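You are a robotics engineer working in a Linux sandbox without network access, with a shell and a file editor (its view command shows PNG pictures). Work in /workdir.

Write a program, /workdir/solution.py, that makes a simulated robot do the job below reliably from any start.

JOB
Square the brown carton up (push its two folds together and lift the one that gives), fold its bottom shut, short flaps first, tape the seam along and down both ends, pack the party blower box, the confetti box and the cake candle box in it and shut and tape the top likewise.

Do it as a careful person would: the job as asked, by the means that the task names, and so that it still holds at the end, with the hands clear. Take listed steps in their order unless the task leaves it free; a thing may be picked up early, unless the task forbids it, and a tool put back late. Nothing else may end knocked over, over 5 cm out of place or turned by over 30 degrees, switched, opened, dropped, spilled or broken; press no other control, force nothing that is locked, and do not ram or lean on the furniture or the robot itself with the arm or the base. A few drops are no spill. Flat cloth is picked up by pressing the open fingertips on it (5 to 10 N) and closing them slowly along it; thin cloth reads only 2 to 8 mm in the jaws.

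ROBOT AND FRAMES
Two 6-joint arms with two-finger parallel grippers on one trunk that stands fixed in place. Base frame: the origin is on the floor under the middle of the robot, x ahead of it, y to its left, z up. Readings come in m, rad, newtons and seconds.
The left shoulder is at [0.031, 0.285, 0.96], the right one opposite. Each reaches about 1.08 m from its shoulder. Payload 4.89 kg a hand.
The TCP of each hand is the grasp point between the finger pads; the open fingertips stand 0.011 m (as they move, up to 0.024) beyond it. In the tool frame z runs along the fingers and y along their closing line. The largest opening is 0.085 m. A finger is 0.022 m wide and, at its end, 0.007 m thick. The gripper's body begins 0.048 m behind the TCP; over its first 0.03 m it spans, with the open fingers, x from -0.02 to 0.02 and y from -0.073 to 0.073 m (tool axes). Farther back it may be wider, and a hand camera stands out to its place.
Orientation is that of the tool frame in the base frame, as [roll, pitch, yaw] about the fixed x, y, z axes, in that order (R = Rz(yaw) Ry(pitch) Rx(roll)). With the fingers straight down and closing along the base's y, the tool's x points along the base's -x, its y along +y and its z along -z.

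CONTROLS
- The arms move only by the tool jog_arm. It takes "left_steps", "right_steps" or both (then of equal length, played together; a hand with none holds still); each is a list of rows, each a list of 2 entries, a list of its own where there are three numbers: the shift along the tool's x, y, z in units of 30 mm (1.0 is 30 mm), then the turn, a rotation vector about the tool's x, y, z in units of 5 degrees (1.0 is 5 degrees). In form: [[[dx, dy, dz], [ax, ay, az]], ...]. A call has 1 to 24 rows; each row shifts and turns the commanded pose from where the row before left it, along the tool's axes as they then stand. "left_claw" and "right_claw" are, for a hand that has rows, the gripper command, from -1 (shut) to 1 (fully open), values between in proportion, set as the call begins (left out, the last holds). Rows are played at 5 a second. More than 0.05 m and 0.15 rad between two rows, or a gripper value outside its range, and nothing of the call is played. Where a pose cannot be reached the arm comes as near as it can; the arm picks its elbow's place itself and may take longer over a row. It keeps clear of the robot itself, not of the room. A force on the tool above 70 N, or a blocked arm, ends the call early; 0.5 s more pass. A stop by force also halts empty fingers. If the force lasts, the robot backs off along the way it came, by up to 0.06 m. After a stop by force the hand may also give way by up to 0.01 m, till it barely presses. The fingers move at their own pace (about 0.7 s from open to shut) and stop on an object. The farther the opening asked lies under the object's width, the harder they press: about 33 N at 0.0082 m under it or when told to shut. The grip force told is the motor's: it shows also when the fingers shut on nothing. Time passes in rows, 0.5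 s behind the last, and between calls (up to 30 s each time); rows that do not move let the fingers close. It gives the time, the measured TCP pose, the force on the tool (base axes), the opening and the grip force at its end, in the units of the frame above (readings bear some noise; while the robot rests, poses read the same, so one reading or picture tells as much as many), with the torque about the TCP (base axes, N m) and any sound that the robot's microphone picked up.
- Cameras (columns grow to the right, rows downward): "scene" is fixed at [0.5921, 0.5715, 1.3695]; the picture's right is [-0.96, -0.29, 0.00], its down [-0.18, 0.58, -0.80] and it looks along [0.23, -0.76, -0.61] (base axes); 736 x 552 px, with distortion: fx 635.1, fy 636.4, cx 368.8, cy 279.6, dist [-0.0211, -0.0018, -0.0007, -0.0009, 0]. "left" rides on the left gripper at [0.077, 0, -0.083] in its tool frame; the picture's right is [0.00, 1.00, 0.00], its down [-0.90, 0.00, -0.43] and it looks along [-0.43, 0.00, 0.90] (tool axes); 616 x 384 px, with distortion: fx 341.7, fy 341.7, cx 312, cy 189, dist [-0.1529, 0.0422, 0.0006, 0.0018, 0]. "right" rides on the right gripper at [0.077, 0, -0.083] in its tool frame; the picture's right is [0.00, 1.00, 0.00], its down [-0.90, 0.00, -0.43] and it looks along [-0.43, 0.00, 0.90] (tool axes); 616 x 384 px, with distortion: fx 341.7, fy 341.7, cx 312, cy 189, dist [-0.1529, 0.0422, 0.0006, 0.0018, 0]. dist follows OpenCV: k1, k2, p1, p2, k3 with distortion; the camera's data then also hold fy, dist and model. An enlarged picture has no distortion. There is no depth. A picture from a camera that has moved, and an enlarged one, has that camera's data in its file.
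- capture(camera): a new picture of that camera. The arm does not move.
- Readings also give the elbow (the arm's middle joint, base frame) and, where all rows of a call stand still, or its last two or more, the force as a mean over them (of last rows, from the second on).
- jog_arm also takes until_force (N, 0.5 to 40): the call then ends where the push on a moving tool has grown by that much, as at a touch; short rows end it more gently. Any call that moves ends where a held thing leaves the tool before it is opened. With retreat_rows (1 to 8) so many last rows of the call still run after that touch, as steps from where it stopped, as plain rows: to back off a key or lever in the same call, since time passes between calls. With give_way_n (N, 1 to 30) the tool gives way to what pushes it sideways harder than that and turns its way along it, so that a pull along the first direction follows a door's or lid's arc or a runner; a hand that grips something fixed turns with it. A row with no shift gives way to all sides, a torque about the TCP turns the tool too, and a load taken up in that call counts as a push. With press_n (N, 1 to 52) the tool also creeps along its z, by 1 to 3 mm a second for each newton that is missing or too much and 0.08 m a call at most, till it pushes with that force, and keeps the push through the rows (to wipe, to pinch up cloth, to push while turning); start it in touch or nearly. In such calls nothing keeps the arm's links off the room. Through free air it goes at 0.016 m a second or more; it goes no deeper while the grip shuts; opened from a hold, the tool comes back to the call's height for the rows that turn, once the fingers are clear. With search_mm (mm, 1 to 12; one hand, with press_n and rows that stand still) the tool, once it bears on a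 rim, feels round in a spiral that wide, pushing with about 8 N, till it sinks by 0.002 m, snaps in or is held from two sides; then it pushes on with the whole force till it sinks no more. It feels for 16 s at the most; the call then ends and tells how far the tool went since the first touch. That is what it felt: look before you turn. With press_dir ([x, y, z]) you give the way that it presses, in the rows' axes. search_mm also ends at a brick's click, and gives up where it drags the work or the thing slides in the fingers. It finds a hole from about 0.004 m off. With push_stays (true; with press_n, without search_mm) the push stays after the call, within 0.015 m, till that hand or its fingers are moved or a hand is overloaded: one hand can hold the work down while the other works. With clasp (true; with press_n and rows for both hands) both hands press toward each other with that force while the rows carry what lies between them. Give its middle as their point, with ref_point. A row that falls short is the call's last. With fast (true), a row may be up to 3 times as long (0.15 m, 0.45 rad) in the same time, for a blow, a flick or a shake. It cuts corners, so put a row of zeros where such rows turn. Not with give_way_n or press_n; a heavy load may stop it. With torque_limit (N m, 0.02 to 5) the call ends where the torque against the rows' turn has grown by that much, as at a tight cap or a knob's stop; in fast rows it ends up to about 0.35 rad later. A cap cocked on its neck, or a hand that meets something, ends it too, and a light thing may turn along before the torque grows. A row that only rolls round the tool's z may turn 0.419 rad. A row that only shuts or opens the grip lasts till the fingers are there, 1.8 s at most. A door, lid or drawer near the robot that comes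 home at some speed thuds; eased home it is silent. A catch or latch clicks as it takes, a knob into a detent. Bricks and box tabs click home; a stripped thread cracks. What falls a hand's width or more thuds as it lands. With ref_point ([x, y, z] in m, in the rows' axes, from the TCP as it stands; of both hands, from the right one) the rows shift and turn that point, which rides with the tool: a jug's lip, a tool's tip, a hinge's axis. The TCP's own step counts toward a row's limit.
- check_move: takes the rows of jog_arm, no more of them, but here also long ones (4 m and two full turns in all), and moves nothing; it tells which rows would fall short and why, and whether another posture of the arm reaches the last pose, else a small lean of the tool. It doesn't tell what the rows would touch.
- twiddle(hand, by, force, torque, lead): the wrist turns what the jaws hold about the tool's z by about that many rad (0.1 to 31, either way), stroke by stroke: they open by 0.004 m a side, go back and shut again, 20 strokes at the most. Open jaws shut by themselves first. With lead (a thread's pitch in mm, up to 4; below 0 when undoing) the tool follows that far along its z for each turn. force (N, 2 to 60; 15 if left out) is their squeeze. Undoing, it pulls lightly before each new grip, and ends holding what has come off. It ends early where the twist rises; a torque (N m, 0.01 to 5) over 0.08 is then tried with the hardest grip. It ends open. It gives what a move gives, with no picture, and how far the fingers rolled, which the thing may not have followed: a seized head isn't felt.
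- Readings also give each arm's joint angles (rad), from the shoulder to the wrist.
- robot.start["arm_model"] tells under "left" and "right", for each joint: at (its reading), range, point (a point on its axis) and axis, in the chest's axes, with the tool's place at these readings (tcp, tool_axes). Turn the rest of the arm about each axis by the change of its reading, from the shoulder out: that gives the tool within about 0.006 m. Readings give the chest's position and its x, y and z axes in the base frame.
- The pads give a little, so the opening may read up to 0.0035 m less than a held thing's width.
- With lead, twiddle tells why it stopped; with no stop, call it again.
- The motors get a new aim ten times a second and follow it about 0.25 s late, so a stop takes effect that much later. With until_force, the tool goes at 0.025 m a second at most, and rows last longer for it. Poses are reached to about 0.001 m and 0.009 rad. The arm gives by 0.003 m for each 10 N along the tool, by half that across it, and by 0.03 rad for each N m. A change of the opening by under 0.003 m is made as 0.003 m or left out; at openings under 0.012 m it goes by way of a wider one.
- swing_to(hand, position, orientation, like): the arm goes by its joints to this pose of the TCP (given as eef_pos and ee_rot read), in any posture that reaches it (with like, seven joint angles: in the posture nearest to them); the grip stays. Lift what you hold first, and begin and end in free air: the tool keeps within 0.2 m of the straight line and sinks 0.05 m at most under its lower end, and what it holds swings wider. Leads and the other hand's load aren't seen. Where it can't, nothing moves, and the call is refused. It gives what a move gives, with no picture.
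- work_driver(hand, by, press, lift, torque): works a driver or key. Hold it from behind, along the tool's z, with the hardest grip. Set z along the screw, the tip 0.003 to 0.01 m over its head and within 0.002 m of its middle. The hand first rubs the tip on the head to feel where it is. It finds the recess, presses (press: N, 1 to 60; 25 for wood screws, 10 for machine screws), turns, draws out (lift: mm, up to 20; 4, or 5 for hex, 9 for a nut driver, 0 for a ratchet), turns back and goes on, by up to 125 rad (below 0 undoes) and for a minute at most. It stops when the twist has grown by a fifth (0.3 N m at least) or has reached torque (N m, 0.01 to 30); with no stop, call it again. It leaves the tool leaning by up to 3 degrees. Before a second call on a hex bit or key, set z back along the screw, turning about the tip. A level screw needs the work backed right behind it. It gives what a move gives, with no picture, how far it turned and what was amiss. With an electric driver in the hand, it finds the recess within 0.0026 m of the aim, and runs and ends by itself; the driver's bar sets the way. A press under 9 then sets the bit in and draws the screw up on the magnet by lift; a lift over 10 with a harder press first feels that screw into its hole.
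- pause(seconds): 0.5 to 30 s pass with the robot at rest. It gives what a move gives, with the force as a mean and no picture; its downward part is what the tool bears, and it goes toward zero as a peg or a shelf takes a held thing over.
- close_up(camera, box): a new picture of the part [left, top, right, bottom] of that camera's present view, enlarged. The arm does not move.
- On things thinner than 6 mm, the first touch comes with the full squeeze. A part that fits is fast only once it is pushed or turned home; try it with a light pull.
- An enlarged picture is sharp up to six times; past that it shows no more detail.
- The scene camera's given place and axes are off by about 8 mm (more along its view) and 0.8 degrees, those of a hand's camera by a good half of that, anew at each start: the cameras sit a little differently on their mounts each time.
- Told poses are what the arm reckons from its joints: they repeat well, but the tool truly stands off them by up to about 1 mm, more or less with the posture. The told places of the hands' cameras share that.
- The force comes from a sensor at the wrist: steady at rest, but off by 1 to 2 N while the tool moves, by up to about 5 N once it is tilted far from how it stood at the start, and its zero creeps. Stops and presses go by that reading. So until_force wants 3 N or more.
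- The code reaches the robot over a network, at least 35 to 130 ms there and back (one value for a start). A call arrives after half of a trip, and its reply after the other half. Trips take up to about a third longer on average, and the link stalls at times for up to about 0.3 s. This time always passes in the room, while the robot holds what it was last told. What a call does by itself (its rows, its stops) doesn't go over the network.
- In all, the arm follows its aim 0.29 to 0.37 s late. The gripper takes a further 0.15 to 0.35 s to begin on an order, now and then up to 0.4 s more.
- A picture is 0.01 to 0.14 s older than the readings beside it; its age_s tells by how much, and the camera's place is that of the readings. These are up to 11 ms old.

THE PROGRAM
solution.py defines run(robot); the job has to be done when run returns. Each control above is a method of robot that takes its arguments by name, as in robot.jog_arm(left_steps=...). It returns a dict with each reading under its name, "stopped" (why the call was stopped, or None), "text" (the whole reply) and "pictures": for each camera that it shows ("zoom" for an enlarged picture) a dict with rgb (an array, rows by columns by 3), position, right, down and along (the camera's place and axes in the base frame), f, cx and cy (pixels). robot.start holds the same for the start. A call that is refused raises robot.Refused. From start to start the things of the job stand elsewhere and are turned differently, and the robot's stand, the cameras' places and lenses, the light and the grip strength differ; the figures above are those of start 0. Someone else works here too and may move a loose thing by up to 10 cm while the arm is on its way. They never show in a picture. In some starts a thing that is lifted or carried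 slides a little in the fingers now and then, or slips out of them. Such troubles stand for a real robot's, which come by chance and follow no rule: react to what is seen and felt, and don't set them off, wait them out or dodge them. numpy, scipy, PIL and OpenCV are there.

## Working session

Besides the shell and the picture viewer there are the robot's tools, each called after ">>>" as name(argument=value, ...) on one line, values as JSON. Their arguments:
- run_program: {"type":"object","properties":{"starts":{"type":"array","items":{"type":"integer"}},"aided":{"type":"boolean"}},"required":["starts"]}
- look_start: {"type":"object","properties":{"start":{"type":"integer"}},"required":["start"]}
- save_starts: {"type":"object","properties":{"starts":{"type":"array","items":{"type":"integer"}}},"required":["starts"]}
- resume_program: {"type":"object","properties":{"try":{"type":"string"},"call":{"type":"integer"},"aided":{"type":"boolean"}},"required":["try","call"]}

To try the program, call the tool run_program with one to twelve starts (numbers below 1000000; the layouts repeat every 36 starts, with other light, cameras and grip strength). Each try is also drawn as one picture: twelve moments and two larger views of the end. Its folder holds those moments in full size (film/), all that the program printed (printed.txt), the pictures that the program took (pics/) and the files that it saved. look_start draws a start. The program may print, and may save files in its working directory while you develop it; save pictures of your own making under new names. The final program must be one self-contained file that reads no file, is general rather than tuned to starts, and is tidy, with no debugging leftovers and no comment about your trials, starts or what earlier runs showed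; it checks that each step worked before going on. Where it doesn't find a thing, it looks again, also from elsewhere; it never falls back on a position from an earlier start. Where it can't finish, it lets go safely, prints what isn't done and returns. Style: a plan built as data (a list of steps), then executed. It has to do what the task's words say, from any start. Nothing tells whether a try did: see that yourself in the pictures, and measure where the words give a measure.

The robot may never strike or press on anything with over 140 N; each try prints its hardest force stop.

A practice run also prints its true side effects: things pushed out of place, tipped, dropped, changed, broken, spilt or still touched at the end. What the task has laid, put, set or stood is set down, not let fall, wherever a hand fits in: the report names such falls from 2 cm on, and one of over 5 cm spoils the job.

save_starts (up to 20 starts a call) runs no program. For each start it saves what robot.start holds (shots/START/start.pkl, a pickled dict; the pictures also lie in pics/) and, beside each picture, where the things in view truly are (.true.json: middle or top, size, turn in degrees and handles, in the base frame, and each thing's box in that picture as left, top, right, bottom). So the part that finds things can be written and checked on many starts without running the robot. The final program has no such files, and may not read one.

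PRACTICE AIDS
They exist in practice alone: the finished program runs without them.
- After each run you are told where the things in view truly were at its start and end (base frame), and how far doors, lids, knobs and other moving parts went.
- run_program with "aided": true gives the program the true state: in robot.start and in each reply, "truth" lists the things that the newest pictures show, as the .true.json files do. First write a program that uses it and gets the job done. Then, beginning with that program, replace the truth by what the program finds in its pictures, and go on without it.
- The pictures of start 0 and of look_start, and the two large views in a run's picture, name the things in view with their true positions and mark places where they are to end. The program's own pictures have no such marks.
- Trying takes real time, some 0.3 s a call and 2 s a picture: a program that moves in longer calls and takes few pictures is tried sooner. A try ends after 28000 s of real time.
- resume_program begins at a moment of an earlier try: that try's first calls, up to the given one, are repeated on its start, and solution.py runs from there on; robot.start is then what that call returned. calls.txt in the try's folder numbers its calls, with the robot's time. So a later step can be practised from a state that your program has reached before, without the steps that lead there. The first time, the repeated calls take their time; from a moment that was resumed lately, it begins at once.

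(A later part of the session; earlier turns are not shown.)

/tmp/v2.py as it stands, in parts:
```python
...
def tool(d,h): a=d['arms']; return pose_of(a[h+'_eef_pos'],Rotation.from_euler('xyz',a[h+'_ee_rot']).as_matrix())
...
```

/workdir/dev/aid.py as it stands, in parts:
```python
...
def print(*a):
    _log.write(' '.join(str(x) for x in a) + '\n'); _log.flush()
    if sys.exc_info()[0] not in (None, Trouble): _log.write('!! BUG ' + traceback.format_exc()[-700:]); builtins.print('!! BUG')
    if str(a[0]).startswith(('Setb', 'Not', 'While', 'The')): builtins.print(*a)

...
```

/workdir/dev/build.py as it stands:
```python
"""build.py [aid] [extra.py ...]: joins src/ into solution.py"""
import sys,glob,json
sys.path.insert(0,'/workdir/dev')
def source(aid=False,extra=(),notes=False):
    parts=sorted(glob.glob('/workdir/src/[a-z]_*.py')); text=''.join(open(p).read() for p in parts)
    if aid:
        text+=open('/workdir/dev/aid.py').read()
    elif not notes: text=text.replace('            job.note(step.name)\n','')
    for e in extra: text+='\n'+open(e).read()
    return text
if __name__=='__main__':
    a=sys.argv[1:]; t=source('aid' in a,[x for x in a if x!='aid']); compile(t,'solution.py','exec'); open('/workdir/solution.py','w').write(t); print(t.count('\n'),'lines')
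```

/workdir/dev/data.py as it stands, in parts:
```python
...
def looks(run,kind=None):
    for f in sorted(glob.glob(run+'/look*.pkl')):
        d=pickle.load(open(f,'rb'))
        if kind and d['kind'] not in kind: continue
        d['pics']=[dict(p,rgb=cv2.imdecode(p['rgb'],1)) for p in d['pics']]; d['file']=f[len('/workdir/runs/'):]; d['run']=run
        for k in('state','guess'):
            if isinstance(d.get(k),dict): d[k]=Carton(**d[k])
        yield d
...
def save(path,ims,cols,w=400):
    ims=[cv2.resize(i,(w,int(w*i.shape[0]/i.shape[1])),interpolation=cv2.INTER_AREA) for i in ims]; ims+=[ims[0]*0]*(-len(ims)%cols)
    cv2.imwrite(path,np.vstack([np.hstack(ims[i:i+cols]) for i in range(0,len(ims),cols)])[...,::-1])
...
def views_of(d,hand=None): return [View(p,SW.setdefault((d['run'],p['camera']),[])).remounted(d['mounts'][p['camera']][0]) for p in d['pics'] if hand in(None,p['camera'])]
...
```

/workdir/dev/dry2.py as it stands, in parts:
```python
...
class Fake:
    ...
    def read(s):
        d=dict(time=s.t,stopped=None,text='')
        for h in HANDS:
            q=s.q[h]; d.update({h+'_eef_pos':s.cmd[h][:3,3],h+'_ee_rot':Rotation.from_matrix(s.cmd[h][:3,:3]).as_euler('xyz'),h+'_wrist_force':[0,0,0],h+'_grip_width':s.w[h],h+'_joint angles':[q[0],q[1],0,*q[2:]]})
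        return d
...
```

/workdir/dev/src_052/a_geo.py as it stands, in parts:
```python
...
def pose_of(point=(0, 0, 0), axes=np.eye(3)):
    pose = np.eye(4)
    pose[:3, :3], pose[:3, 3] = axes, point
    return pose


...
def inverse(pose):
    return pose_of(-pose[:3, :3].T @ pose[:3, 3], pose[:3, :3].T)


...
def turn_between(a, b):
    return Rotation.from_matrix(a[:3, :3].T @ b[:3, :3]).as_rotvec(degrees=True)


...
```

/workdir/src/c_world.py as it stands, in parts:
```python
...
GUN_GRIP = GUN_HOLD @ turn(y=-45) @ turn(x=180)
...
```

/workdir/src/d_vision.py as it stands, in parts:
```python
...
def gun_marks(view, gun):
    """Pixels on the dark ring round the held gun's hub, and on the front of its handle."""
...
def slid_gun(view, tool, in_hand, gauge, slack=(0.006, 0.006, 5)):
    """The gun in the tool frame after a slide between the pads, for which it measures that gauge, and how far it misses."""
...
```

>>> run_program(starts=[1022,1024,1025,1026,1027,1028,1029,1030,1033,1034,1035,1036], aided=true)

```text
start 1022: the program ran to its end; ended at 1013 s after 428 calls; force stops 0; side effects: none; picture: runs/057_start1022/film.png
truly, at the start (base frame, m): brown carton middle [0.745, -0.192, 0.742], turned -98.0 degrees; party blower box middle [0.752, 0.118, 0.768], turned 180.0 degrees; brown carton inside top [0.7, -0.186, 0.818], turned -98.0 degrees; confetti box middle [0.754, 0.023, 0.767], turned -176.0 degrees; cake candle box middle [0.749, 0.213, 0.763], turned 180.0 degrees; brown carton back bottom flap middle [0.636, -0.328, 0.751], turned to 0.0 degrees (shut 90.0, open 0.0); brown carton back wall middle [0.724, -0.34, 0.751], turned to 178.0 degrees (shut 90.0, open 0.0); brown carton back top flap middle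 [0.812, -0.352, 0.751], turned to 0.0 degrees (shut 90.0, open 0.0); brown carton front bottom flap middle [0.657, -0.179, 0.742], turned to 0.0 degrees (shut 90.0, open 0.0); brown carton left bottom flap middle [0.665, -0.145, 0.748], turned to 0.0 degrees (shut 90.0, open 0.0); brown carton left wall middle [0.749, -0.157, 0.748], turned to 2.0 degrees (shut 90.0, open 0.0); brown carton front top flap middle [0.833, -0.204, 0.742], turned to 0.0 degrees (shut 90.0, open 0.0); order board middle [0.752, 0.118, 0.745], turned -179.0 degrees; brown carton left top flap middle [0.833, -0.168, 0.748], turned to 0.0 degrees (shut 90.0, open 0.0); red tape gun middle [0.875, -0.614, 0.769], turned 24.0 degrees
truly, at the end (base frame, m): brown carton middle [0.777, -0.106, 0.792], turned -45.0 degrees
truly, parts that move: brown carton back bottom flap turns from 90 (shut) to 0 (open) degrees: 0 at the start, -9.4 to 90.4 on the way, 90 at the end; brown carton back wall turns from 90 (shut) to 0 (open) degrees: 178 at the start, 45 to 178 on the way, 92.6 at the end; brown carton back top flap turns from 90 (shut) to 0 (open) degrees: 0 at the start, -78.5 to 90.3 on the way, 90.3 at the end; brown carton front bottom flap turns from 90 (shut) to 0 (open) degrees: 0 at the start, -1.5 to 90.3 on the way, 90 at the end; brown carton left bottom flap turns from 90 (shut) to 0 (open) degrees: 0 at the start, 0 to 159.9 on the way, 89.7 at the end; brown carton left wall turns from 90 (shut) to 0 (open) degrees: 2 at the start, 2 to 135 on the way, 87.4 at the end; brown carton front top flap turns from 90 (shut) to 0 (open) degrees: 0 at the start, -74.2 to 90.3 on the way, 90.3 at the end; brown carton left top flap turns from 90 (shut) to 0 (open) degrees: 0 at the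 start, -1 to 163.5 on the way, 90 at the end
The carton is packed and taped.

start 1024: the program ran to its end; ended at 1116 s after 457 calls; force stops 0; side effects: none; picture: runs/057_start1024/film.png
truly, at the start (base frame, m): brown carton middle [0.819, -0.137, 0.742], turned -98.0 degrees; party blower box middle [0.732, 0.154, 0.768], turned -15.0 degrees; brown carton inside top [0.775, -0.13, 0.818], turned -98.0 degrees; confetti box middle [0.755, 0.246, 0.767], turned -11.0 degrees; cake candle box middle [0.71, 0.061, 0.763], turned -15.0 degrees; brown carton back bottom flap middle [0.71, -0.272, 0.751], turned to 0.0 degrees (shut 90.0, open 0.0); brown carton back wall middle [0.798, -0.285, 0.751], turned to 178.0 degrees (shut 90.0, open 0.0); red tape gun middle [0.778, -0.528, 0.769], turned -4.0 degrees; order board middle [0.732, 0.154, 0.745], turned -14.0 degrees; brown carton back top flap middle [0.885, -0.298, 0.751], turned to 0.0 degrees (shut 90.0, open 0.0); brown carton front bottom flap middle [0.731, -0.124, 0.742], turned to 0.0 degrees (shut 90.0, open 0.0); brown carton left bottom flap middle [0.74, -0.09, 0.748], turned to 0.0 degrees (shut 90.0, open 0.0); brown carton left wall middle [0.824, -0.102, 0.748], turned to 2.0 degrees (shut 90.0, open 0.0); brown carton front top flap middle [0.907, -0.149, 0.742], turned to 0.0 degrees (shut 90.0, open 0.0)
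truly, at the end (base frame, m): brown carton middle [0.752, -0.096, 0.792], turned -38.0 degrees
truly, parts that move: brown carton back bottom flap turns from 90 (shut) to 0 (open) degrees: 0 at the start, -9.8 to 90.4 on the way, 90 at the end; brown carton back wall turns from 90 (shut) to 0 (open) degrees: 178 at the start, 45 to 178 on the way, 92.2 at the end; brown carton back top flap turns from 90 (shut) to 0 (open) degrees: 0 at the start, -62.9 to 90.3 on the way, 90.3 at the end; brown carton front bottom flap turns from 90 (shut) to 0 (open) degrees: 0 at the start, -1.5 to 90.4 on the way, 90 at the end; brown carton left bottom flap turns from 90 (shut) to 0 (open) degrees: 0 at the start, 0 to 160.3 on the way, 89.7 at the end; brown carton left wall turns from 90 (shut) to 0 (open) degrees: 2 at the start, 2 to 135 on the way, 87.8 at the end; brown carton front top flap turns from 90 (shut) to 0 (open) degrees: 0 at the start, -53.6 to 90.4 on the way, 90.3 at the end; brown carton left top flap turns from 90 (shut) to 0 (open) degrees: 0 at the start, -0.9 to 162.5 on the way, 90 at the end
Setback while trying to tape the top: the tape gun has swivelled in the fingers.
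The carton is packed and taped.

start 1025: the program ran to its end; ended at 1036 s after 429 calls; force stops 0; side effects: none; picture: runs/057_start1025/film.png
truly, at the start (base frame, m): brown carton middle [0.816, -0.034, 0.742], turned -105.0 degrees; party blower box middle [0.802, 0.274, 0.768], turned -158.0 degrees; brown carton inside top [0.773, -0.022, 0.818], turned -105.0 degrees; confetti box middle [0.839, 0.187, 0.767], turned -154.0 degrees; cake candle box middle [0.764, 0.362, 0.763], turned -158.0 degrees; brown carton back bottom flap middle [0.691, -0.156, 0.751], turned to 0.0 degrees (shut 90.0, open 0.0); brown carton right bottom flap middle [0.686, -0.191, 0.744], turned to -0.0 degrees (shut 90.0, open 0.0); order board middle [0.802, 0.274, 0.745], turned -157.0 degrees; brown carton back wall middle [0.777, -0.178, 0.751], turned to 178.0 degrees (shut 90.0, open 0.0); brown carton right wall middle [0.768, -0.213, 0.744], turned to 2.0 degrees (shut 90.0, open 0.0); brown carton front bottom flap middle [0.73, -0.011, 0.742], turned to 0.0 degrees (shut 90.0, open 0.0); brown carton left bottom flap middle [0.743, 0.022, 0.748], turned to 0.0 degrees (shut 90.0, open 0.0); brown carton right top flap middle [0.85, -0.234, 0.744], turned to -0.0 degrees (shut 90.0, open 0.0); brown carton back top flap middle [0.863, -0.201, 0.751], turned to 0.0 degrees (shut 90.0, open 0.0)
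truly, at the end (base frame, m): brown carton middle [0.745, -0.139, 0.792], turned -40.0 degrees; party blower box middle [0.802, 0.274, 0.768], turned -158.0 degrees; brown carton inside top [0.695, -0.198, 0.748], turned -40.0 degrees; confetti box middle [0.839, 0.187, 0.767], turned -154.0 degrees; cake candle box middle [0.764, 0.362, 0.763], turned -158.0 degrees; brown carton back top flap middle [0.639, -0.276, 0.876], turned to -30.6 degrees (shut 90.0, open 0.0); brown carton back wall middle [0.651, -0.261, 0.792], turned to 92.5 degrees (shut 90.0, open 0.0); brown carton right top flap middle [0.783, -0.272, 0.877], turned to 0.7 degrees (shut 90.0, open 0.0)
truly, parts that move: brown carton back bottom flap turns from 90 (shut) to 0 (open) degrees: 0 at the start, -9.5 to 90.5 on the way, 90.3 at the end; brown carton right bottom flap turns from 90 (shut) to 0 (open) degrees: -0 at the start, -0 to 172 on the way, 90 at the end; brown carton back wall turns from 90 (shut) to 0 (open) degrees: 178 at the start, 45.2 to 178 on the way, 92.5 at the end; brown carton right wall turns from 90 (shut) to 0 (open) degrees: 2 at the start, 2 to 134.8 on the way, 87.5 at the end; brown carton front bottom flap turns from 90 (shut) to 0 (open) degrees: 0 at the start, -1.5 to 90.5 on the way, 90.3 at the end; brown carton left bottom flap turns from 90 (shut) to 0 (open) degrees: 0 at the start, 0 to 159.4 on the way, 90 at the end; brown carton right top flap turns from 90 (shut) to 0 (open) degrees: -0 at the start, -0 to 0.8 on the way, 0.7 at the end; brown carton back top flap turns from 90 (shut) to 0 (open) degrees: 0 at the start, -63.2 to 3.5 on the way, -30.6 at the end
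Setback while trying to pack the party blower box: the party blower box is not where it should be.
Setback while trying to pack the party blower box: the party blower box is not where it should be.
Setback while trying to pack the party blower box: the party blower box is not where it should be.
Setback while trying to pack the party blower box: the party blower box is not where it should be.
Setback while trying to pack the party blower box: the party blower box is not where it should be.
Setback while trying to pack the party blower box: the party blower box is not where it should be.
Setback while trying to pack the party blower box: the party blower box is not where it should be.
Setback while trying to pack the party blower box: the party blower box is not where it should be.
Setback while trying to pack the party blower box: the party blower box is not where it should be.
Not done: pack the party blower box; pack the confetti box; pack the cake candle box; fold the top's short flaps; fold the top's long flaps; tape the top; put the tape gun back after the top; check the top's tape; take the hands away.

start 1026: the program ran to its end; ended at 1052 s after 446 calls; force stops 0; side effects: none; picture: runs/057_start1026/film.png
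truly, at the start (base frame, m): brown carton middle [0.793, -0.165, 0.742], turned -83.0 degrees; party blower box middle [0.786, 0.144, 0.768], turned 16.0 degrees; brown carton inside top [0.748, -0.171, 0.818], turned -83.0 degrees; confetti box middle [0.758, 0.234, 0.767], turned 20.0 degrees; cake candle box middle [0.814, 0.053, 0.763], turned 16.0 degrees; brown carton back bottom flap middle [0.724, -0.325, 0.751], turned to 0.0 degrees (shut 90.0, open 0.0); brown carton front bottom flap middle [0.705, -0.176, 0.742], turned to 0.0 degrees (shut 90.0, open 0.0); brown carton left bottom flap middle [0.704, -0.141, 0.748], turned to 0.0 degrees (shut 90.0, open 0.0); brown carton back wall middle [0.812, -0.314, 0.751], turned to 178.0 degrees (shut 90.0, open 0.0); brown carton left wall middle [0.788, -0.13, 0.748], turned to 2.0 degrees (shut 90.0, open 0.0); order board middle [0.786, 0.144, 0.745], turned 17.0 degrees; brown carton back top flap middle [0.9, -0.302, 0.751], turned to 0.0 degrees (shut 90.0, open 0.0); brown carton front top flap middle [0.881, -0.154, 0.742], turned to 0.0 degrees (shut 90.0, open 0.0); brown carton left top flap middle [0.872, -0.119, 0.748], turned to 0.0 degrees (shut 90.0, open 0.0)
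truly, at the end (base frame, m): brown carton middle [0.825, -0.084, 0.792], turned -39.0 degrees
truly, parts that move: brown carton back bottom flap turns from 90 (shut) to 0 (open) degrees: 0 at the start, -12.4 to 90.4 on the way, 90 at the end; brown carton front bottom flap turns from 90 (shut) to 0 (open) degrees: 0 at the start, -1.5 to 90.4 on the way, 90 at the end; brown carton left bottom flap turns from 90 (shut) to 0 (open) degrees: 0 at the start, 0 to 159.6 on the way, 89.7 at the end; brown carton back wall turns from 90 (shut) to 0 (open) degrees: 178 at the start, 45 to 178 on the way, 91.2 at the end; brown carton left wall turns from 90 (shut) to 0 (open) degrees: 2 at the start, 2 to 135 on the way, 88.8 at the end; brown carton back top flap turns from 90 (shut) to 0 (open) degrees: 0 at the start, -77.3 to 90.4 on the way, 90.3 at the end; brown carton front top flap turns from 90 (shut) to 0 (open) degrees: 0 at the start, -74.7 to 90.3 on the way, 90.3 at the end; brown carton left top flap turns from 90 (shut) to 0 (open) degrees: 0 at the start, -0.7 to 163.8 on the way, 90 at the end
The carton is packed and taped.

start 1027: the program ran to its end; ended at 996 s after 413 calls; force stops 0; side effects: none; picture: runs/057_start1027/film.png
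truly, at the start (base frame, m): brown carton middle [0.772, -0.062, 0.742], turned -109.0 degrees; party blower box middle [0.809, 0.227, 0.768], turned -81.0 degrees; brown carton inside top [0.73, -0.048, 0.818], turned -109.0 degrees; confetti box middle [0.902, 0.244, 0.767], turned -77.0 degrees; cake candle box middle [0.715, 0.21, 0.763], turned -81.0 degrees; brown carton right bottom flap middle [0.632, -0.21, 0.744], turned to -0.0 degrees (shut 90.0, open 0.0); brown carton back bottom flap middle [0.64, -0.175, 0.751], turned to 0.0 degrees (shut 90.0, open 0.0); brown carton back wall middle [0.724, -0.204, 0.751], turned to 178.0 degrees (shut 90.0, open 0.0); brown carton back top flap middle [0.808, -0.232, 0.751], turned to 0.0 degrees (shut 90.0, open 0.0); brown carton front bottom flap middle [0.688, -0.033, 0.742], turned to 0.0 degrees (shut 90.0, open 0.0); brown carton left bottom flap middle [0.703, -0.001, 0.748], turned to 0.0 degrees (shut 90.0, open 0.0); brown carton left wall middle [0.783, -0.029, 0.748], turned to 2.0 degrees (shut 90.0, open 0.0); brown carton front top flap middle [0.856, -0.09, 0.742], turned to 0.0 degrees (shut 90.0, open 0.0); brown carton left top flap middle [0.864, -0.056, 0.748], turned to 0.0 degrees (shut 90.0, open 0.0); order board middle [0.809, 0.227, 0.745], turned -80.0 degrees
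truly, at the end (base frame, m): brown carton middle [0.723, -0.164, 0.792], turned -38.0 degrees; brown carton back top flap middle [0.653, -0.257, 0.843], turned to 90.3 degrees (shut 90.0, open 0.0); brown carton back wall middle [0.63, -0.287, 0.792], turned to 91.2 degrees (shut 90.0, open 0.0); brown carton left top flap middle [0.619, -0.179, 0.839], turned to 90.0 degrees (shut 90.0, open 0.0)
truly, parts that move: brown carton right bottom flap turns from 90 (shut) to 0 (open) degrees: -0 at the start, -0 to 172 on the way, 89.9 at the end; brown carton back bottom flap turns from 90 (shut) to 0 (open) degrees: 0 at the start, -9.7 to 90.5 on the way, 90 at the end; brown carton back wall turns from 90 (shut) to 0 (open) degrees: 178 at the start, 45 to 178 on the way, 91.2 at the end; brown carton back top flap turns from 90 (shut) to 0 (open) degrees: 0 at the start, -56.8 to 90.3 on the way, 90.3 at the end; brown carton front bottom flap turns from 90 (shut) to 0 (open) degrees: 0 at the start, -1.2 to 90.4 on the way, 90 at the end; brown carton left bottom flap turns from 90 (shut) to 0 (open) degrees: 0 at the start, 0 to 159.1 on the way, 89.7 at the end; brown carton left wall turns from 90 (shut) to 0 (open) degrees: 2 at the start, 2 to 135 on the way, 88.8 at the end; brown carton front top flap turns from 90 (shut) to 0 (open) degrees: 0 at the start, -63.4 to 90.3 on the way, 90.3 at the end
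The carton is packed and taped.

start 1028: the program ran to its end; ended at 971 s after 409 calls; force stops 0; side effects: none; picture: runs/057_start1028/film.png
truly, at the start (base frame, m): brown carton middle [0.738, -0.211, 0.742], turned -103.0 degrees; party blower box middle [0.758, 0.067, 0.768], turned -95.0 degrees; brown carton inside top [0.695, -0.2, 0.818], turned -103.0 degrees; confetti box middle [0.853, 0.062, 0.767], turned -91.0 degrees; cake candle box middle [0.663, 0.072, 0.763], turned -95.0 degrees; brown carton back bottom flap middle [0.618, -0.336, 0.751], turned to 0.0 degrees (shut 90.0, open 0.0); brown carton back wall middle [0.704, -0.357, 0.751], turned to 178.0 degrees (shut 90.0, open 0.0); brown carton back top flap middle [0.791, -0.377, 0.751], turned to 0.0 degrees (shut 90.0, open 0.0); order board middle [0.758, 0.067, 0.745], turned -93.0 degrees; brown carton front bottom flap middle [0.652, -0.19, 0.742], turned to 0.0 degrees (shut 90.0, open 0.0); brown carton left bottom flap middle [0.664, -0.157, 0.748], turned to 0.0 degrees (shut 90.0, open 0.0); brown carton left wall middle [0.746, -0.176, 0.748], turned to 2.0 degrees (shut 90.0, open 0.0); red tape gun middle [0.818, -0.591, 0.769], turned 14.0 degrees; brown carton front top flap middle [0.825, -0.231, 0.742], turned to 0.0 degrees (shut 90.0, open 0.0); brown carton left top flap middle [0.829, -0.196, 0.748], turned to 0.0 degrees (shut 90.0, open 0.0)
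truly, at the end (base frame, m): brown carton middle [0.777, -0.112, 0.792], turned -39.0 degrees
truly, parts that move: brown carton back bottom flap turns from 90 (shut) to 0 (open) degrees: 0 at the start, -9.3 to 90.5 on the way, 90 at the end; brown carton back wall turns from 90 (shut) to 0 (open) degrees: 178 at the start, 45 to 178 on the way, 90.5 at the end; brown carton back top flap turns from 90 (shut) to 0 (open) degrees: 0 at the start, -76.9 to 90.5 on the way, 90.4 at the end; brown carton front bottom flap turns from 90 (shut) to 0 (open) degrees: 0 at the start, 0 to 90.5 on the way, 90 at the end; brown carton left bottom flap turns from 90 (shut) to 0 (open) degrees: 0 at the start, 0 to 158.7 on the way, 89.7 at the end; brown carton left wall turns from 90 (shut) to 0 (open) degrees: 2 at the start, 2 to 135 on the way, 89.5 at the end; brown carton front top flap turns from 90 (shut) to 0 (open) degrees: 0 at the start, -73.5 to 90.5 on the way, 90.4 at the end; brown carton left top flap turns from 90 (shut) to 0 (open) degrees: 0 at the start, -1 to 163.1 on the way, 91.6 at the end
The carton is packed and taped.

start 1029: the program ran to its end; ended at 1107 s after 459 calls; force stops 0; side effects: none; picture: runs/057_start1029/film.png
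truly, at the start (base frame, m): brown carton middle [0.754, -0.229, 0.742], turned -107.0 degrees; party blower box middle [0.796, 0.134, 0.768], turned 10.0 degrees; brown carton inside top [0.712, -0.216, 0.818], turned -107.0 degrees; confetti box middle [0.777, 0.227, 0.767], turned 14.0 degrees; cake candle box middle [0.815, 0.041, 0.763], turned 10.0 degrees; brown carton back bottom flap middle [0.626, -0.347, 0.751], turned to 0.0 degrees (shut 90.0, open 0.0); brown carton right bottom flap middle [0.619, -0.381, 0.744], turned to -0.0 degrees (shut 90.0, open 0.0); brown carton front bottom flap middle [0.669, -0.203, 0.742], turned to 0.0 degrees (shut 90.0, open 0.0); brown carton left bottom flap middle [0.683, -0.171, 0.748], turned to 0.0 degrees (shut 90.0, open 0.0); brown carton back wall middle [0.711, -0.372, 0.751], turned to 178.0 degrees (shut 90.0, open 0.0); brown carton right wall middle [0.7, -0.406, 0.744], turned to 2.0 degrees (shut 90.0, open 0.0); brown carton left wall middle [0.765, -0.195, 0.748], turned to 2.0 degrees (shut 90.0, open 0.0); brown carton back top flap middle [0.796, -0.398, 0.751], turned to 0.0 degrees (shut 90.0, open 0.0); brown carton right top flap middle [0.782, -0.431, 0.744], turned to -0.0 degrees (shut 90.0, open 0.0); brown carton front top flap middle [0.839, -0.255, 0.742], turned to 0.0 degrees (shut 90.0, open 0.0); order board middle [0.796, 0.134, 0.745], turned 12.0 degrees
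truly, at the end (base frame, m): brown carton middle [0.726, -0.141, 0.792], turned -37.0 degrees; brown carton back top flap middle [0.659, -0.236, 0.843], turned to 90.3 degrees (shut 90.0, open 0.0); brown carton back wall middle [0.636, -0.266, 0.792], turned to 91.6 degrees (shut 90.0, open 0.0)
truly, parts that move: brown carton back bottom flap turns from 90 (shut) to 0 (open) degrees: 0 at the start, -9.1 to 90.4 on the way, 90 at the end; brown carton right bottom flap turns from 90 (shut) to 0 (open) degrees: -0 at the start, -0 to 172 on the way, 89.7 at the end; brown carton front bottom flap turns from 90 (shut) to 0 (open) degrees: 0 at the start, -1.5 to 90.3 on the way, 90 at the end; brown carton left bottom flap turns from 90 (shut) to 0 (open) degrees: 0 at the start, 0 to 159.4 on the way, 89.7 at the end; brown carton back wall turns from 90 (shut) to 0 (open) degrees: 178 at the start, 45.1 to 178 on the way, 91.6 at the end; brown carton right wall turns from 90 (shut) to 0 (open) degrees: 2 at the start, 2 to 134.9 on the way, 88.4 at the end; brown carton left wall turns from 90 (shut) to 0 (open) degrees: 2 at the start, 2 to 134.9 on the way, 88.4 at the end; brown carton back top flap turns from 90 (shut) to 0 (open) degrees: 0 at the start, -62.6 to 90.7 on the way, 90.3 at the end
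Setback while trying to tape the top: the tape gun has swivelled in the fingers.
The carton is packed and taped.

start 1030: the program ran to its end; ended at 985 s after 420 calls; force stops 0; side effects: none; picture: runs/057_start1030/film.png
truly, at the start (base frame, m): brown carton middle [0.782, -0.195, 0.742], turned -79.0 degrees; party blower box middle [0.829, 0.119, 0.768], turned 163.0 degrees; brown carton inside top [0.738, -0.204, 0.818], turned -79.0 degrees; confetti box middle [0.803, 0.028, 0.767], turned 167.0 degrees; cake candle box middle [0.854, 0.211, 0.763], turned 163.0 degrees; brown carton back bottom flap middle [0.724, -0.359, 0.751], turned to 0.0 degrees (shut 90.0, open 0.0); brown carton front bottom flap middle [0.694, -0.212, 0.742], turned to 0.0 degrees (shut 90.0, open 0.0); brown carton right bottom flap middle [0.735, -0.393, 0.744], turned to -0.0 degrees (shut 90.0, open 0.0); brown carton left bottom flap middle [0.691, -0.177, 0.748], turned to 0.0 degrees (shut 90.0, open 0.0); brown carton back wall middle [0.811, -0.342, 0.751], turned to 178.0 degrees (shut 90.0, open 0.0); brown carton right wall middle [0.818, -0.377, 0.744], turned to 2.0 degrees (shut 90.0, open 0.0); brown carton left wall middle [0.775, -0.161, 0.748], turned to 2.0 degrees (shut 90.0, open 0.0); brown carton back top flap middle [0.898, -0.324, 0.751], turned to 0.0 degrees (shut 90.0, open 0.0); order board middle [0.829, 0.119, 0.745], turned 164.0 degrees; brown carton right top flap middle [0.901, -0.36, 0.744], turned to -0.0 degrees (shut 90.0, open 0.0); brown carton front top flap middle [0.869, -0.177, 0.742], turned to 0.0 degrees (shut 90.0, open 0.0)
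truly, at the end (base frame, m): brown carton middle [0.776, -0.139, 0.792], turned -39.0 degrees; brown carton back top flap middle [0.706, -0.23, 0.843], turned to 90.3 degrees (shut 90.0, open 0.0)
truly, parts that move: brown carton back bottom flap turns from 90 (shut) to 0 (open) degrees: 0 at the start, -9.4 to 90.5 on the way, 90 at the end; brown carton front bottom flap turns from 90 (shut) to 0 (open) degrees: 0 at the start, 0 to 90.5 on the way, 90 at the end; brown carton right bottom flap turns from 90 (shut) to 0 (open) degrees: -0 at the start, -0 to 172 on the way, 89.7 at the end; brown carton left bottom flap turns from 90 (shut) to 0 (open) degrees: 0 at the start, 0 to 161.2 on the way, 89.7 at the end; brown carton back wall turns from 90 (shut) to 0 (open) degrees: 178 at the start, 45 to 178 on the way, 91 at the end; brown carton right wall turns from 90 (shut) to 0 (open) degrees: 2 at the start, 2 to 135 on the way, 89 at the end; brown carton left wall turns from 90 (shut) to 0 (open) degrees: 2 at the start, 2 to 135 on the way, 89 at the end; brown carton back top flap turns from 90 (shut) to 0 (open) degrees: 0 at the start, -64.2 to 90.4 on the way, 90.3 at the end
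The carton is packed and taped.

start 1033: the program ran to its end; ended at 912 s after 381 calls; force stops 0; side effects: none; picture: runs/057_start1033/film.png
truly, at the start (base frame, m): brown carton middle [0.727, -0.204, 0.742], turned -102.0 degrees; party blower box middle [0.756, 0.089, 0.768], turned 178.0 degrees; brown carton inside top [0.684, -0.195, 0.818], turned -102.0 degrees; confetti box middle [0.756, -0.006, 0.767], turned -178.0 degrees; cake candle box middle [0.757, 0.184, 0.763], turned 178.0 degrees; brown carton back bottom flap middle [0.608, -0.331, 0.751], turned to 0.0 degrees (shut 90.0, open 0.0); brown carton right bottom flap middle [0.604, -0.367, 0.744], turned to -0.0 degrees (shut 90.0, open 0.0); order board middle [0.756, 0.089, 0.745], turned 179.0 degrees; brown carton back wall middle [0.695, -0.351, 0.751], turned to 178.0 degrees (shut 90.0, open 0.0); brown carton right wall middle [0.687, -0.385, 0.744], turned to 2.0 degrees (shut 90.0, open 0.0); brown carton front bottom flap middle [0.64, -0.185, 0.742], turned to 0.0 degrees (shut 90.0, open 0.0); brown carton left bottom flap middle [0.652, -0.152, 0.748], turned to 0.0 degrees (shut 90.0, open 0.0); brown carton back top flap middle [0.781, -0.37, 0.751], turned to 0.0 degrees (shut 90.0, open 0.0); brown carton right top flap middle [0.77, -0.403, 0.744], turned to -0.0 degrees (shut 90.0, open 0.0); brown carton left wall middle [0.735, -0.17, 0.748], turned to 2.0 degrees (shut 90.0, open 0.0)
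truly, at the end (base frame, m): brown carton middle [0.776, -0.133, 0.792], turned -39.0 degrees
truly, parts that move: brown carton back bottom flap turns from 90 (shut) to 0 (open) degrees: 0 at the start, -9.3 to 90.4 on the way, 90 at the end; brown carton right bottom flap turns from 90 (shut) to 0 (open) degrees: -0 at the start, -0 to 172 on the way, 89.7 at the end; brown carton back wall turns from 90 (shut) to 0 (open) degrees: 178 at the start, 45 to 178 on the way, 91.4 at the end; brown carton right wall turns from 90 (shut) to 0 (open) degrees: 2 at the start, 2 to 135 on the way, 88.6 at the end; brown carton front bottom flap turns from 90 (shut) to 0 (open) degrees: 0 at the start, 0 to 90.4 on the way, 90 at the end; brown carton left bottom flap turns from 90 (shut) to 0 (open) degrees: 0 at the start, 0 to 160.4 on the way, 89.7 at the end; brown carton back top flap turns from 90 (shut) to 0 (open) degrees: 0 at the start, -62.8 to 90.4 on the way, 90.3 at the end; brown carton right top flap turns from 90 (shut) to 0 (open) degrees: -0 at the start, -0 to 165 on the way, 90 at the end
The carton is packed and taped.

start 1034: the program ran to its end; ended at 970 s after 408 calls; force stops 0; side effects: none; picture: runs/057_start1034/film.png
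truly, at the start (base frame, m): brown carton middle [0.733, -0.124, 0.742], turned -75.0 degrees; party blower box middle [0.724, 0.199, 0.768], turned -32.0 degrees; brown carton inside top [0.69, -0.135, 0.818], turned -75.0 degrees; confetti box middle [0.771, 0.281, 0.767], turned -28.0 degrees; cake candle box middle [0.677, 0.116, 0.763], turned -32.0 degrees; order board middle [0.724, 0.199, 0.745], turned -30.0 degrees; brown carton back bottom flap middle [0.686, -0.291, 0.751], turned to 0.0 degrees (shut 90.0, open 0.0); brown carton right bottom flap middle [0.698, -0.324, 0.744], turned to -0.0 degrees (shut 90.0, open 0.0); brown carton front bottom flap middle [0.648, -0.147, 0.742], turned to 0.0 degrees (shut 90.0, open 0.0); brown carton left bottom flap middle [0.642, -0.112, 0.748], turned to 0.0 degrees (shut 90.0, open 0.0); brown carton back wall middle [0.772, -0.269, 0.751], turned to 178.0 degrees (shut 90.0, open 0.0); brown carton right wall middle [0.781, -0.303, 0.744], turned to 2.0 degrees (shut 90.0, open 0.0); brown carton left wall middle [0.724, -0.09, 0.748], turned to 2.0 degrees (shut 90.0, open 0.0)
truly, at the end (base frame, m): brown carton middle [0.772, -0.107, 0.792], turned -38.0 degrees
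truly, parts that move: brown carton back bottom flap turns from 90 (shut) to 0 (open) degrees: 0 at the start, -9.3 to 90.5 on the way, 90 at the end; brown carton right bottom flap turns from 90 (shut) to 0 (open) degrees: -0 at the start, -0 to 171.8 on the way, 89.7 at the end; brown carton front bottom flap turns from 90 (shut) to 0 (open) degrees: 0 at the start, -0.2 to 90.5 on the way, 90 at the end; brown carton left bottom flap turns from 90 (shut) to 0 (open) degrees: 0 at the start, 0 to 159.5 on the way, 89.7 at the end; brown carton back wall turns from 90 (shut) to 0 (open) degrees: 178 at the start, 45 to 178 on the way, 90.9 at the end; brown carton right wall turns from 90 (shut) to 0 (open) degrees: 2 at the start, 2 to 135 on the way, 89.1 at the end; brown carton left wall turns from 90 (shut) to 0 (open) degrees: 2 at the start, 2 to 135 on the way, 89.1 at the end; brown carton left top flap turns from 90 (shut) to 0 (open) degrees: 0 at the start, -1 to 162.6 on the way, 90 at the end
The carton is packed and taped.

start 1035: the program ran to its end; ended at 1018 s after 410 calls; force stops 0; side effects: none; picture: runs/057_start1035/film.png
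truly, at the start (base frame, m): brown carton middle [0.746, -0.157, 0.742], turned -109.0 degrees; party blower box middle [0.807, 0.18, 0.768], turned 57.0 degrees; brown carton inside top [0.704, -0.142, 0.818], turned -109.0 degrees; confetti box middle [0.726, 0.229, 0.767], turned 61.0 degrees; cake candle box middle [0.889, 0.131, 0.763], turned 57.0 degrees; brown carton back wall middle [0.698, -0.299, 0.751], turned to 178.0 degrees (shut 90.0, open 0.0); brown carton right wall middle [0.686, -0.332, 0.744], turned to 2.0 degrees (shut 90.0, open 0.0); brown carton back top flap middle [0.782, -0.327, 0.751], turned to 0.0 degrees (shut 90.0, open 0.0); brown carton right top flap middle [0.767, -0.359, 0.744], turned to -0.0 degrees (shut 90.0, open 0.0); brown carton back bottom flap middle [0.613, -0.27, 0.751], turned to 0.0 degrees (shut 90.0, open 0.0); brown carton right bottom flap middle [0.606, -0.304, 0.744], turned to -0.0 degrees (shut 90.0, open 0.0); red tape gun middle [0.778, -0.54, 0.769], turned 12.0 degrees; brown carton front top flap middle [0.83, -0.185, 0.742], turned to 0.0 degrees (shut 90.0, open 0.0); brown carton front bottom flap middle [0.662, -0.128, 0.742], turned to 0.0 degrees (shut 90.0, open 0.0); brown carton left wall middle [0.757, -0.123, 0.748], turned to 2.0 degrees (shut 90.0, open 0.0); brown carton left top flap middle [0.838, -0.151, 0.748], turned to 0.0 degrees (shut 90.0, open 0.0)
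truly, at the end (base frame, m): brown carton middle [0.771, -0.104, 0.792], turned -38.0 degrees
truly, parts that move: brown carton back wall turns from 90 (shut) to 0 (open) degrees: 178 at the start, 45 to 178 on the way, 91.6 at the end; brown carton right wall turns from 90 (shut) to 0 (open) degrees: 2 at the start, 2 to 135 on the way, 88.4 at the end; brown carton back top flap turns from 90 (shut) to 0 (open) degrees: 0 at the start, -78.2 to 90.4 on the way, 90.3 at the end; brown carton right top flap turns from 90 (shut) to 0 (open) degrees: -0 at the start, -0 to 167.1 on the way, 90 at the end; brown carton back bottom flap turns from 90 (shut) to 0 (open) degrees: 0 at the start, -9.5 to 90.4 on the way, 90 at the end; brown carton right bottom flap turns from 90 (shut) to 0 (open) degrees: -0 at the start, -0 to 171.7 on the way, 89.7 at the end; brown carton front top flap turns from 90 (shut) to 0 (open) degrees: 0 at the start, -74.9 to 90.4 on the way, 90.3 at the end; brown carton front bottom flap turns from 90 (shut) to 0 (open) degrees: 0 at the start, -1.3 to 90.4 on the way, 90 at the end
The carton is packed and taped.

start 1036: the program ran to its end; ended at 1001 s after 407 calls; force stops 0; side effects: none; picture: runs/057_start1036/film.png
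truly, at the start (base frame, m): brown carton middle [0.817, -0.182, 0.742], turned -82.0 degrees; party blower box middle [0.768, 0.212, 0.768], turned 0.0 degrees; brown carton inside top [0.772, -0.189, 0.818], turned -82.0 degrees; confetti box middle [0.765, 0.307, 0.767], turned 4.0 degrees; cake candle box middle [0.771, 0.117, 0.763], turned 0.0 degrees; brown carton back bottom flap middle [0.75, -0.343, 0.751], turned to 0.0 degrees (shut 90.0, open 0.0); brown carton right bottom flap middle [0.758, -0.377, 0.744], turned to -0.0 degrees (shut 90.0, open 0.0); brown carton front bottom flap middle [0.729, -0.195, 0.742], turned to 0.0 degrees (shut 90.0, open 0.0); brown carton left bottom flap middle [0.728, -0.159, 0.748], turned to 0.0 degrees (shut 90.0, open 0.0); order board middle [0.768, 0.212, 0.745], turned 2.0 degrees; brown carton back wall middle [0.838, -0.331, 0.751], turned to 178.0 degrees (shut 90.0, open 0.0); brown carton left wall middle [0.812, -0.148, 0.748], turned to 2.0 degrees (shut 90.0, open 0.0); red tape gun middle [0.792, -0.529, 0.769], turned 7.0 degrees; brown carton back top flap middle [0.925, -0.318, 0.751], turned to 0.0 degrees (shut 90.0, open 0.0)
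truly, at the end (base frame, m): brown carton middle [0.743, -0.141, 0.792], turned -38.0 degrees; brown carton back top flap middle [0.676, -0.235, 0.843], turned to 90.3 degrees (shut 90.0, open 0.0); brown carton back wall middle [0.652, -0.265, 0.792], turned to 92.2 degrees (shut 90.0, open 0.0)
truly, parts that move: brown carton back bottom flap turns from 90 (shut) to 0 (open) degrees: 0 at the start, -9.4 to 90.4 on the way, 90 at the end; brown carton right bottom flap turns from 90 (shut) to 0 (open) degrees: -0 at the start, -0 to 172 on the way, 89.9 at the end; brown carton front bottom flap turns from 90 (shut) to 0 (open) degrees: 0 at the start, -0.3 to 90.4 on the way, 90 at the end; brown carton left bottom flap turns from 90 (shut) to 0 (open) degrees: 0 at the start, 0 to 159.8 on the way, 89.7 at the end; brown carton back wall turns from 90 (shut) to 0 (open) degrees: 178 at the start, 45 to 178 on the way, 92.2 at the end; brown carton left wall turns from 90 (shut) to 0 (open) degrees: 2 at the start, 2 to 135 on the way, 87.8 at the end; brown carton back top flap turns from 90 (shut) to 0 (open) degrees: 0 at the start, -62.5 to 90.3 on the way, 90.3 at the end; brown carton left top flap turns from 90 (shut) to 0 (open) degrees: 0 at the start, -1 to 162.2 on the way, 90 at the end
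Setback while trying to pack the confetti box: a hand has met something on its way in.
The carton is packed and taped.
```

```bash
cd /workdir; for s in 1024 1029; do echo == $s; awk '/^# tape the top/{p=1} p' runs/057_start$s/log.txt | grep -v "carton (\|take the\|^  gun" | cut -c1-130|head -14; done; echo == 1025; awk '/^# spread/{p=1} p' runs/057_start1025/log.txt | cut -c1-170 | head -14; echo == 1036; awk '/^# pack the conf/{p=1} p' runs/057_start1036/log.txt | cut -c1-170 | head -12; echo; grep -h "gun slid" runs/057_*/log.txt | awk '{print $(NF-3), $NF}' | sort -n | sed -n '1,4p;$p' | tr '\n' ';';  grep -h "gun slid" runs/057_*/log.txt | awk '{print $NF}' | sort -n | tail -4 | tr '\n' ' '; grep -h "gauge front" runs/057_*/log.txt | awk '{print $NF}' | sort -n | tr '\n' ' '; grep -h "gaps\|!!" runs/057_*/log.txt | cut -c1-150 | head
```

```text
== 1024
# tape the top t=789 call 318
  gauge front -4.5
   gun slid [-1.4  0.   0.9] -0.0 deg miss 0.16
   gun slid [-2.9  0.  40.9] -14.1 deg miss 0.74
Setback while trying to tape the top: the tape gun has swivelled in the fingers.
   low match gun 0.00
   low match gun 0.00
   low match gun 0.00
  survey edge 0.580 gun [-0.4 -5.4  0.  -1.2] 
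# tape the top t=929 call 380
  gauge front -3.7
   gun slid [-1.3  0.   0. ] 0.2 deg miss 0.15
   gun slid [-3.7  0.   1.9] 0.9 deg miss 0.52
   gun slid [-3.5  0.  -0.8] 1.7 deg miss 0.56
== 1029
# tape the top t=751 call 304
  gauge front -2.5
   gun slid [ 1.5  0.  -0.6] -0.2 deg miss 0.26
   gun slid [-1.5  0.   0.9] 0.4 deg miss 0.41
   gun slid [-9.9  0.  47.2] -16.9 deg miss 0.41
Setback while trying to tape the top: the tape gun has swivelled in the fingers.
   low match gun 0.00
  survey edge 0.578 gun [ 0.7 -3.9  0.  -1.5] 
# tape the top t=922 call 382
  gauge front -4.5
   gun slid [ 1.2  0.  -1.6] -0.1 deg miss 0.42
   gun slid [-1.   0.  -0.1] 0.6 deg miss 0.40
   gun slid [-0.9  0.  -0.5] 0.6 deg miss 0.36
# put the tape gun back after the top t=1051 call 439
== 1025
# spread the long flaps t=507 call 210
  carton (0.6979 -0.2027) h49.9 c93 f-31 -2 -25 2  shares 0.81 moved [-1.  1.] err [-2. -2. -0.  0.  0. -1.  4.  2.]
# pack the party blower box t=536 call 221
Setback while trying to pack the party blower box: the party blower box is not where it should be.
  carton (0.6974 -0.2027) h49.8 c93 f-26 -1 -29 2  shares 0.76 moved [-0.  0.] err [-2. -1. -0.  0.  5. -0. -0.  2.]
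   low match gun 0.00
   low match gun 0.00
   low match gun 0.00
   low match board 0.27
  survey edge 0.580 gun [ 0.8 -3.6  0.   0. ]  party [ -0.7  -5.9 -10.5   0.1]  confe [ -5.5  -1.2 -11.   -2.2]  cake  [ 15.2 841.7 -11.  -66.6] 
# pack the party blower box t=590 call 246
Setback while trying to pack the party blower box: the party blower box is not where it should be.
  carton (0.6973 -0.2027) h49.9 c93 f-26 -1 -29 2  shares 0.77 moved [-0.  0.] err [-2. -1. -0.  0.  5. -0. -0.  2.]
   low match gun 0.00
== 1036
# pack the confetti box t=604 call 243
  box left confetti box [-3.4  1.7  0.   0.5]  match 0.36
Setback while trying to pack the confetti box: a hand has met something on its way in.
  carton (0.6962 -0.2039) h49.6 c93 f-27 -1 -31 2  shares 0.76 moved [0. 1.] err [-3.  0. -0.  0.  3. -0. -1.  1.]
   low match gun 0.14
   low match gun 0.00
   low match gun 0.00
   low match confetti box 0.00
  survey edge 0.575 gun [-4.3 -9.8  0.  -2.4]  confe [-2.4  2.7  0.   0.1]  cake  [-1.2  1.   0.  -1.1] 
# pack the confetti box t=657 call 268
  box right confetti box [-0.6 -0.5  0.   0.1]  match 0.63
   take the confetti box 0.0512 14.5 [-0.8 -0.9  1.2]

-16.9 0.41;-14.1 0.74;-1.1 0.14;-1.1 0.15;1.9 0.51;0.66 0.66 0.72 0.74 -7.5 -7.1 -4.9 -4.7 -4.5 -4.5 -4.5 -4.1 -4.1 -3.9 -3.7 -3.7 -3.3 -3.1 -3.1 -2.5 -2.5 -2.3 -2.3 -1.9 -1.3 -1.1 -0.9 -0.3 0.3 
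```

```bash
cd /workdir; export OMP_NUM_THREADS=1 OPENBLAS_NUM_THREADS=1; cat > /tmp/a.py <<'E'
exec(open('/workdir/dev/data.py').read())
ims=[]
for run in ('1024','1029'):
    L=[d for d in looks('/workdir/runs/057_start'+run,['held','gauge']) if 'top' in d['step']][:4]
    for d in L:
        v=views_of(d)[0]; a=d['arms']; tool=pose_of(a['right_eef_pos'],Rotation.from_euler('xyz',a['right_ee_rot']).as_matrix())
        ih,miss=slid_gun(v,tool,inverse(GUN_GRIP),d['gauge']); im=np.uint8(np.clip(v.rgb,0,255)).copy()
        for m in gun_marks(v,tool@ih):
            for p in m: cv2.circle(im,tuple(np.int32(p)),2,(0,255,255),-1)
        print(d['file'],d['kind'],np.round(turn_between(inverse(GUN_GRIP),ih),1),miss,a['right_torque']); ims.append(im[:300,120:500])
save('/workdir/v/t.png',ims,4,380)
E
python3 /tmp/a.py
```

```text
057_start1024/look33.pkl gauge [0. 0. 0.] 0.0 [0.12, -0.33, 0.15]
057_start1024/look34.pkl held [-0. -0.  0.] 0.00015998645420587515 [0.37, -0.45, -0.14]
057_start1024/look35.pkl held [ -0.  -14.1   0. ] 0.0007418198002241277 [0.39, -0.46, -0.15]
057_start1024/look40.pkl gauge [0. 0. 0.] 0.0 [0.3, -0.19, 0.06]
057_start1029/look32.pkl gauge [0. 0. 0.] 0.0 [-0.12, 0.29, -0.13]
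057_start1029/look33.pkl held [-0.  -0.2  0. ] 0.00026306201667209567 [-0.05, 0.08, -0.12]
057_start1029/look34.pkl held [ 0.   0.4 -0. ] 0.000445857108517439 [0.04, 0.06, -0.1]
057_start1029/look35.pkl held [ -0.  -16.9   0. ] 0.00040764123147166154 [0.08, 0.01, -0.11]
```

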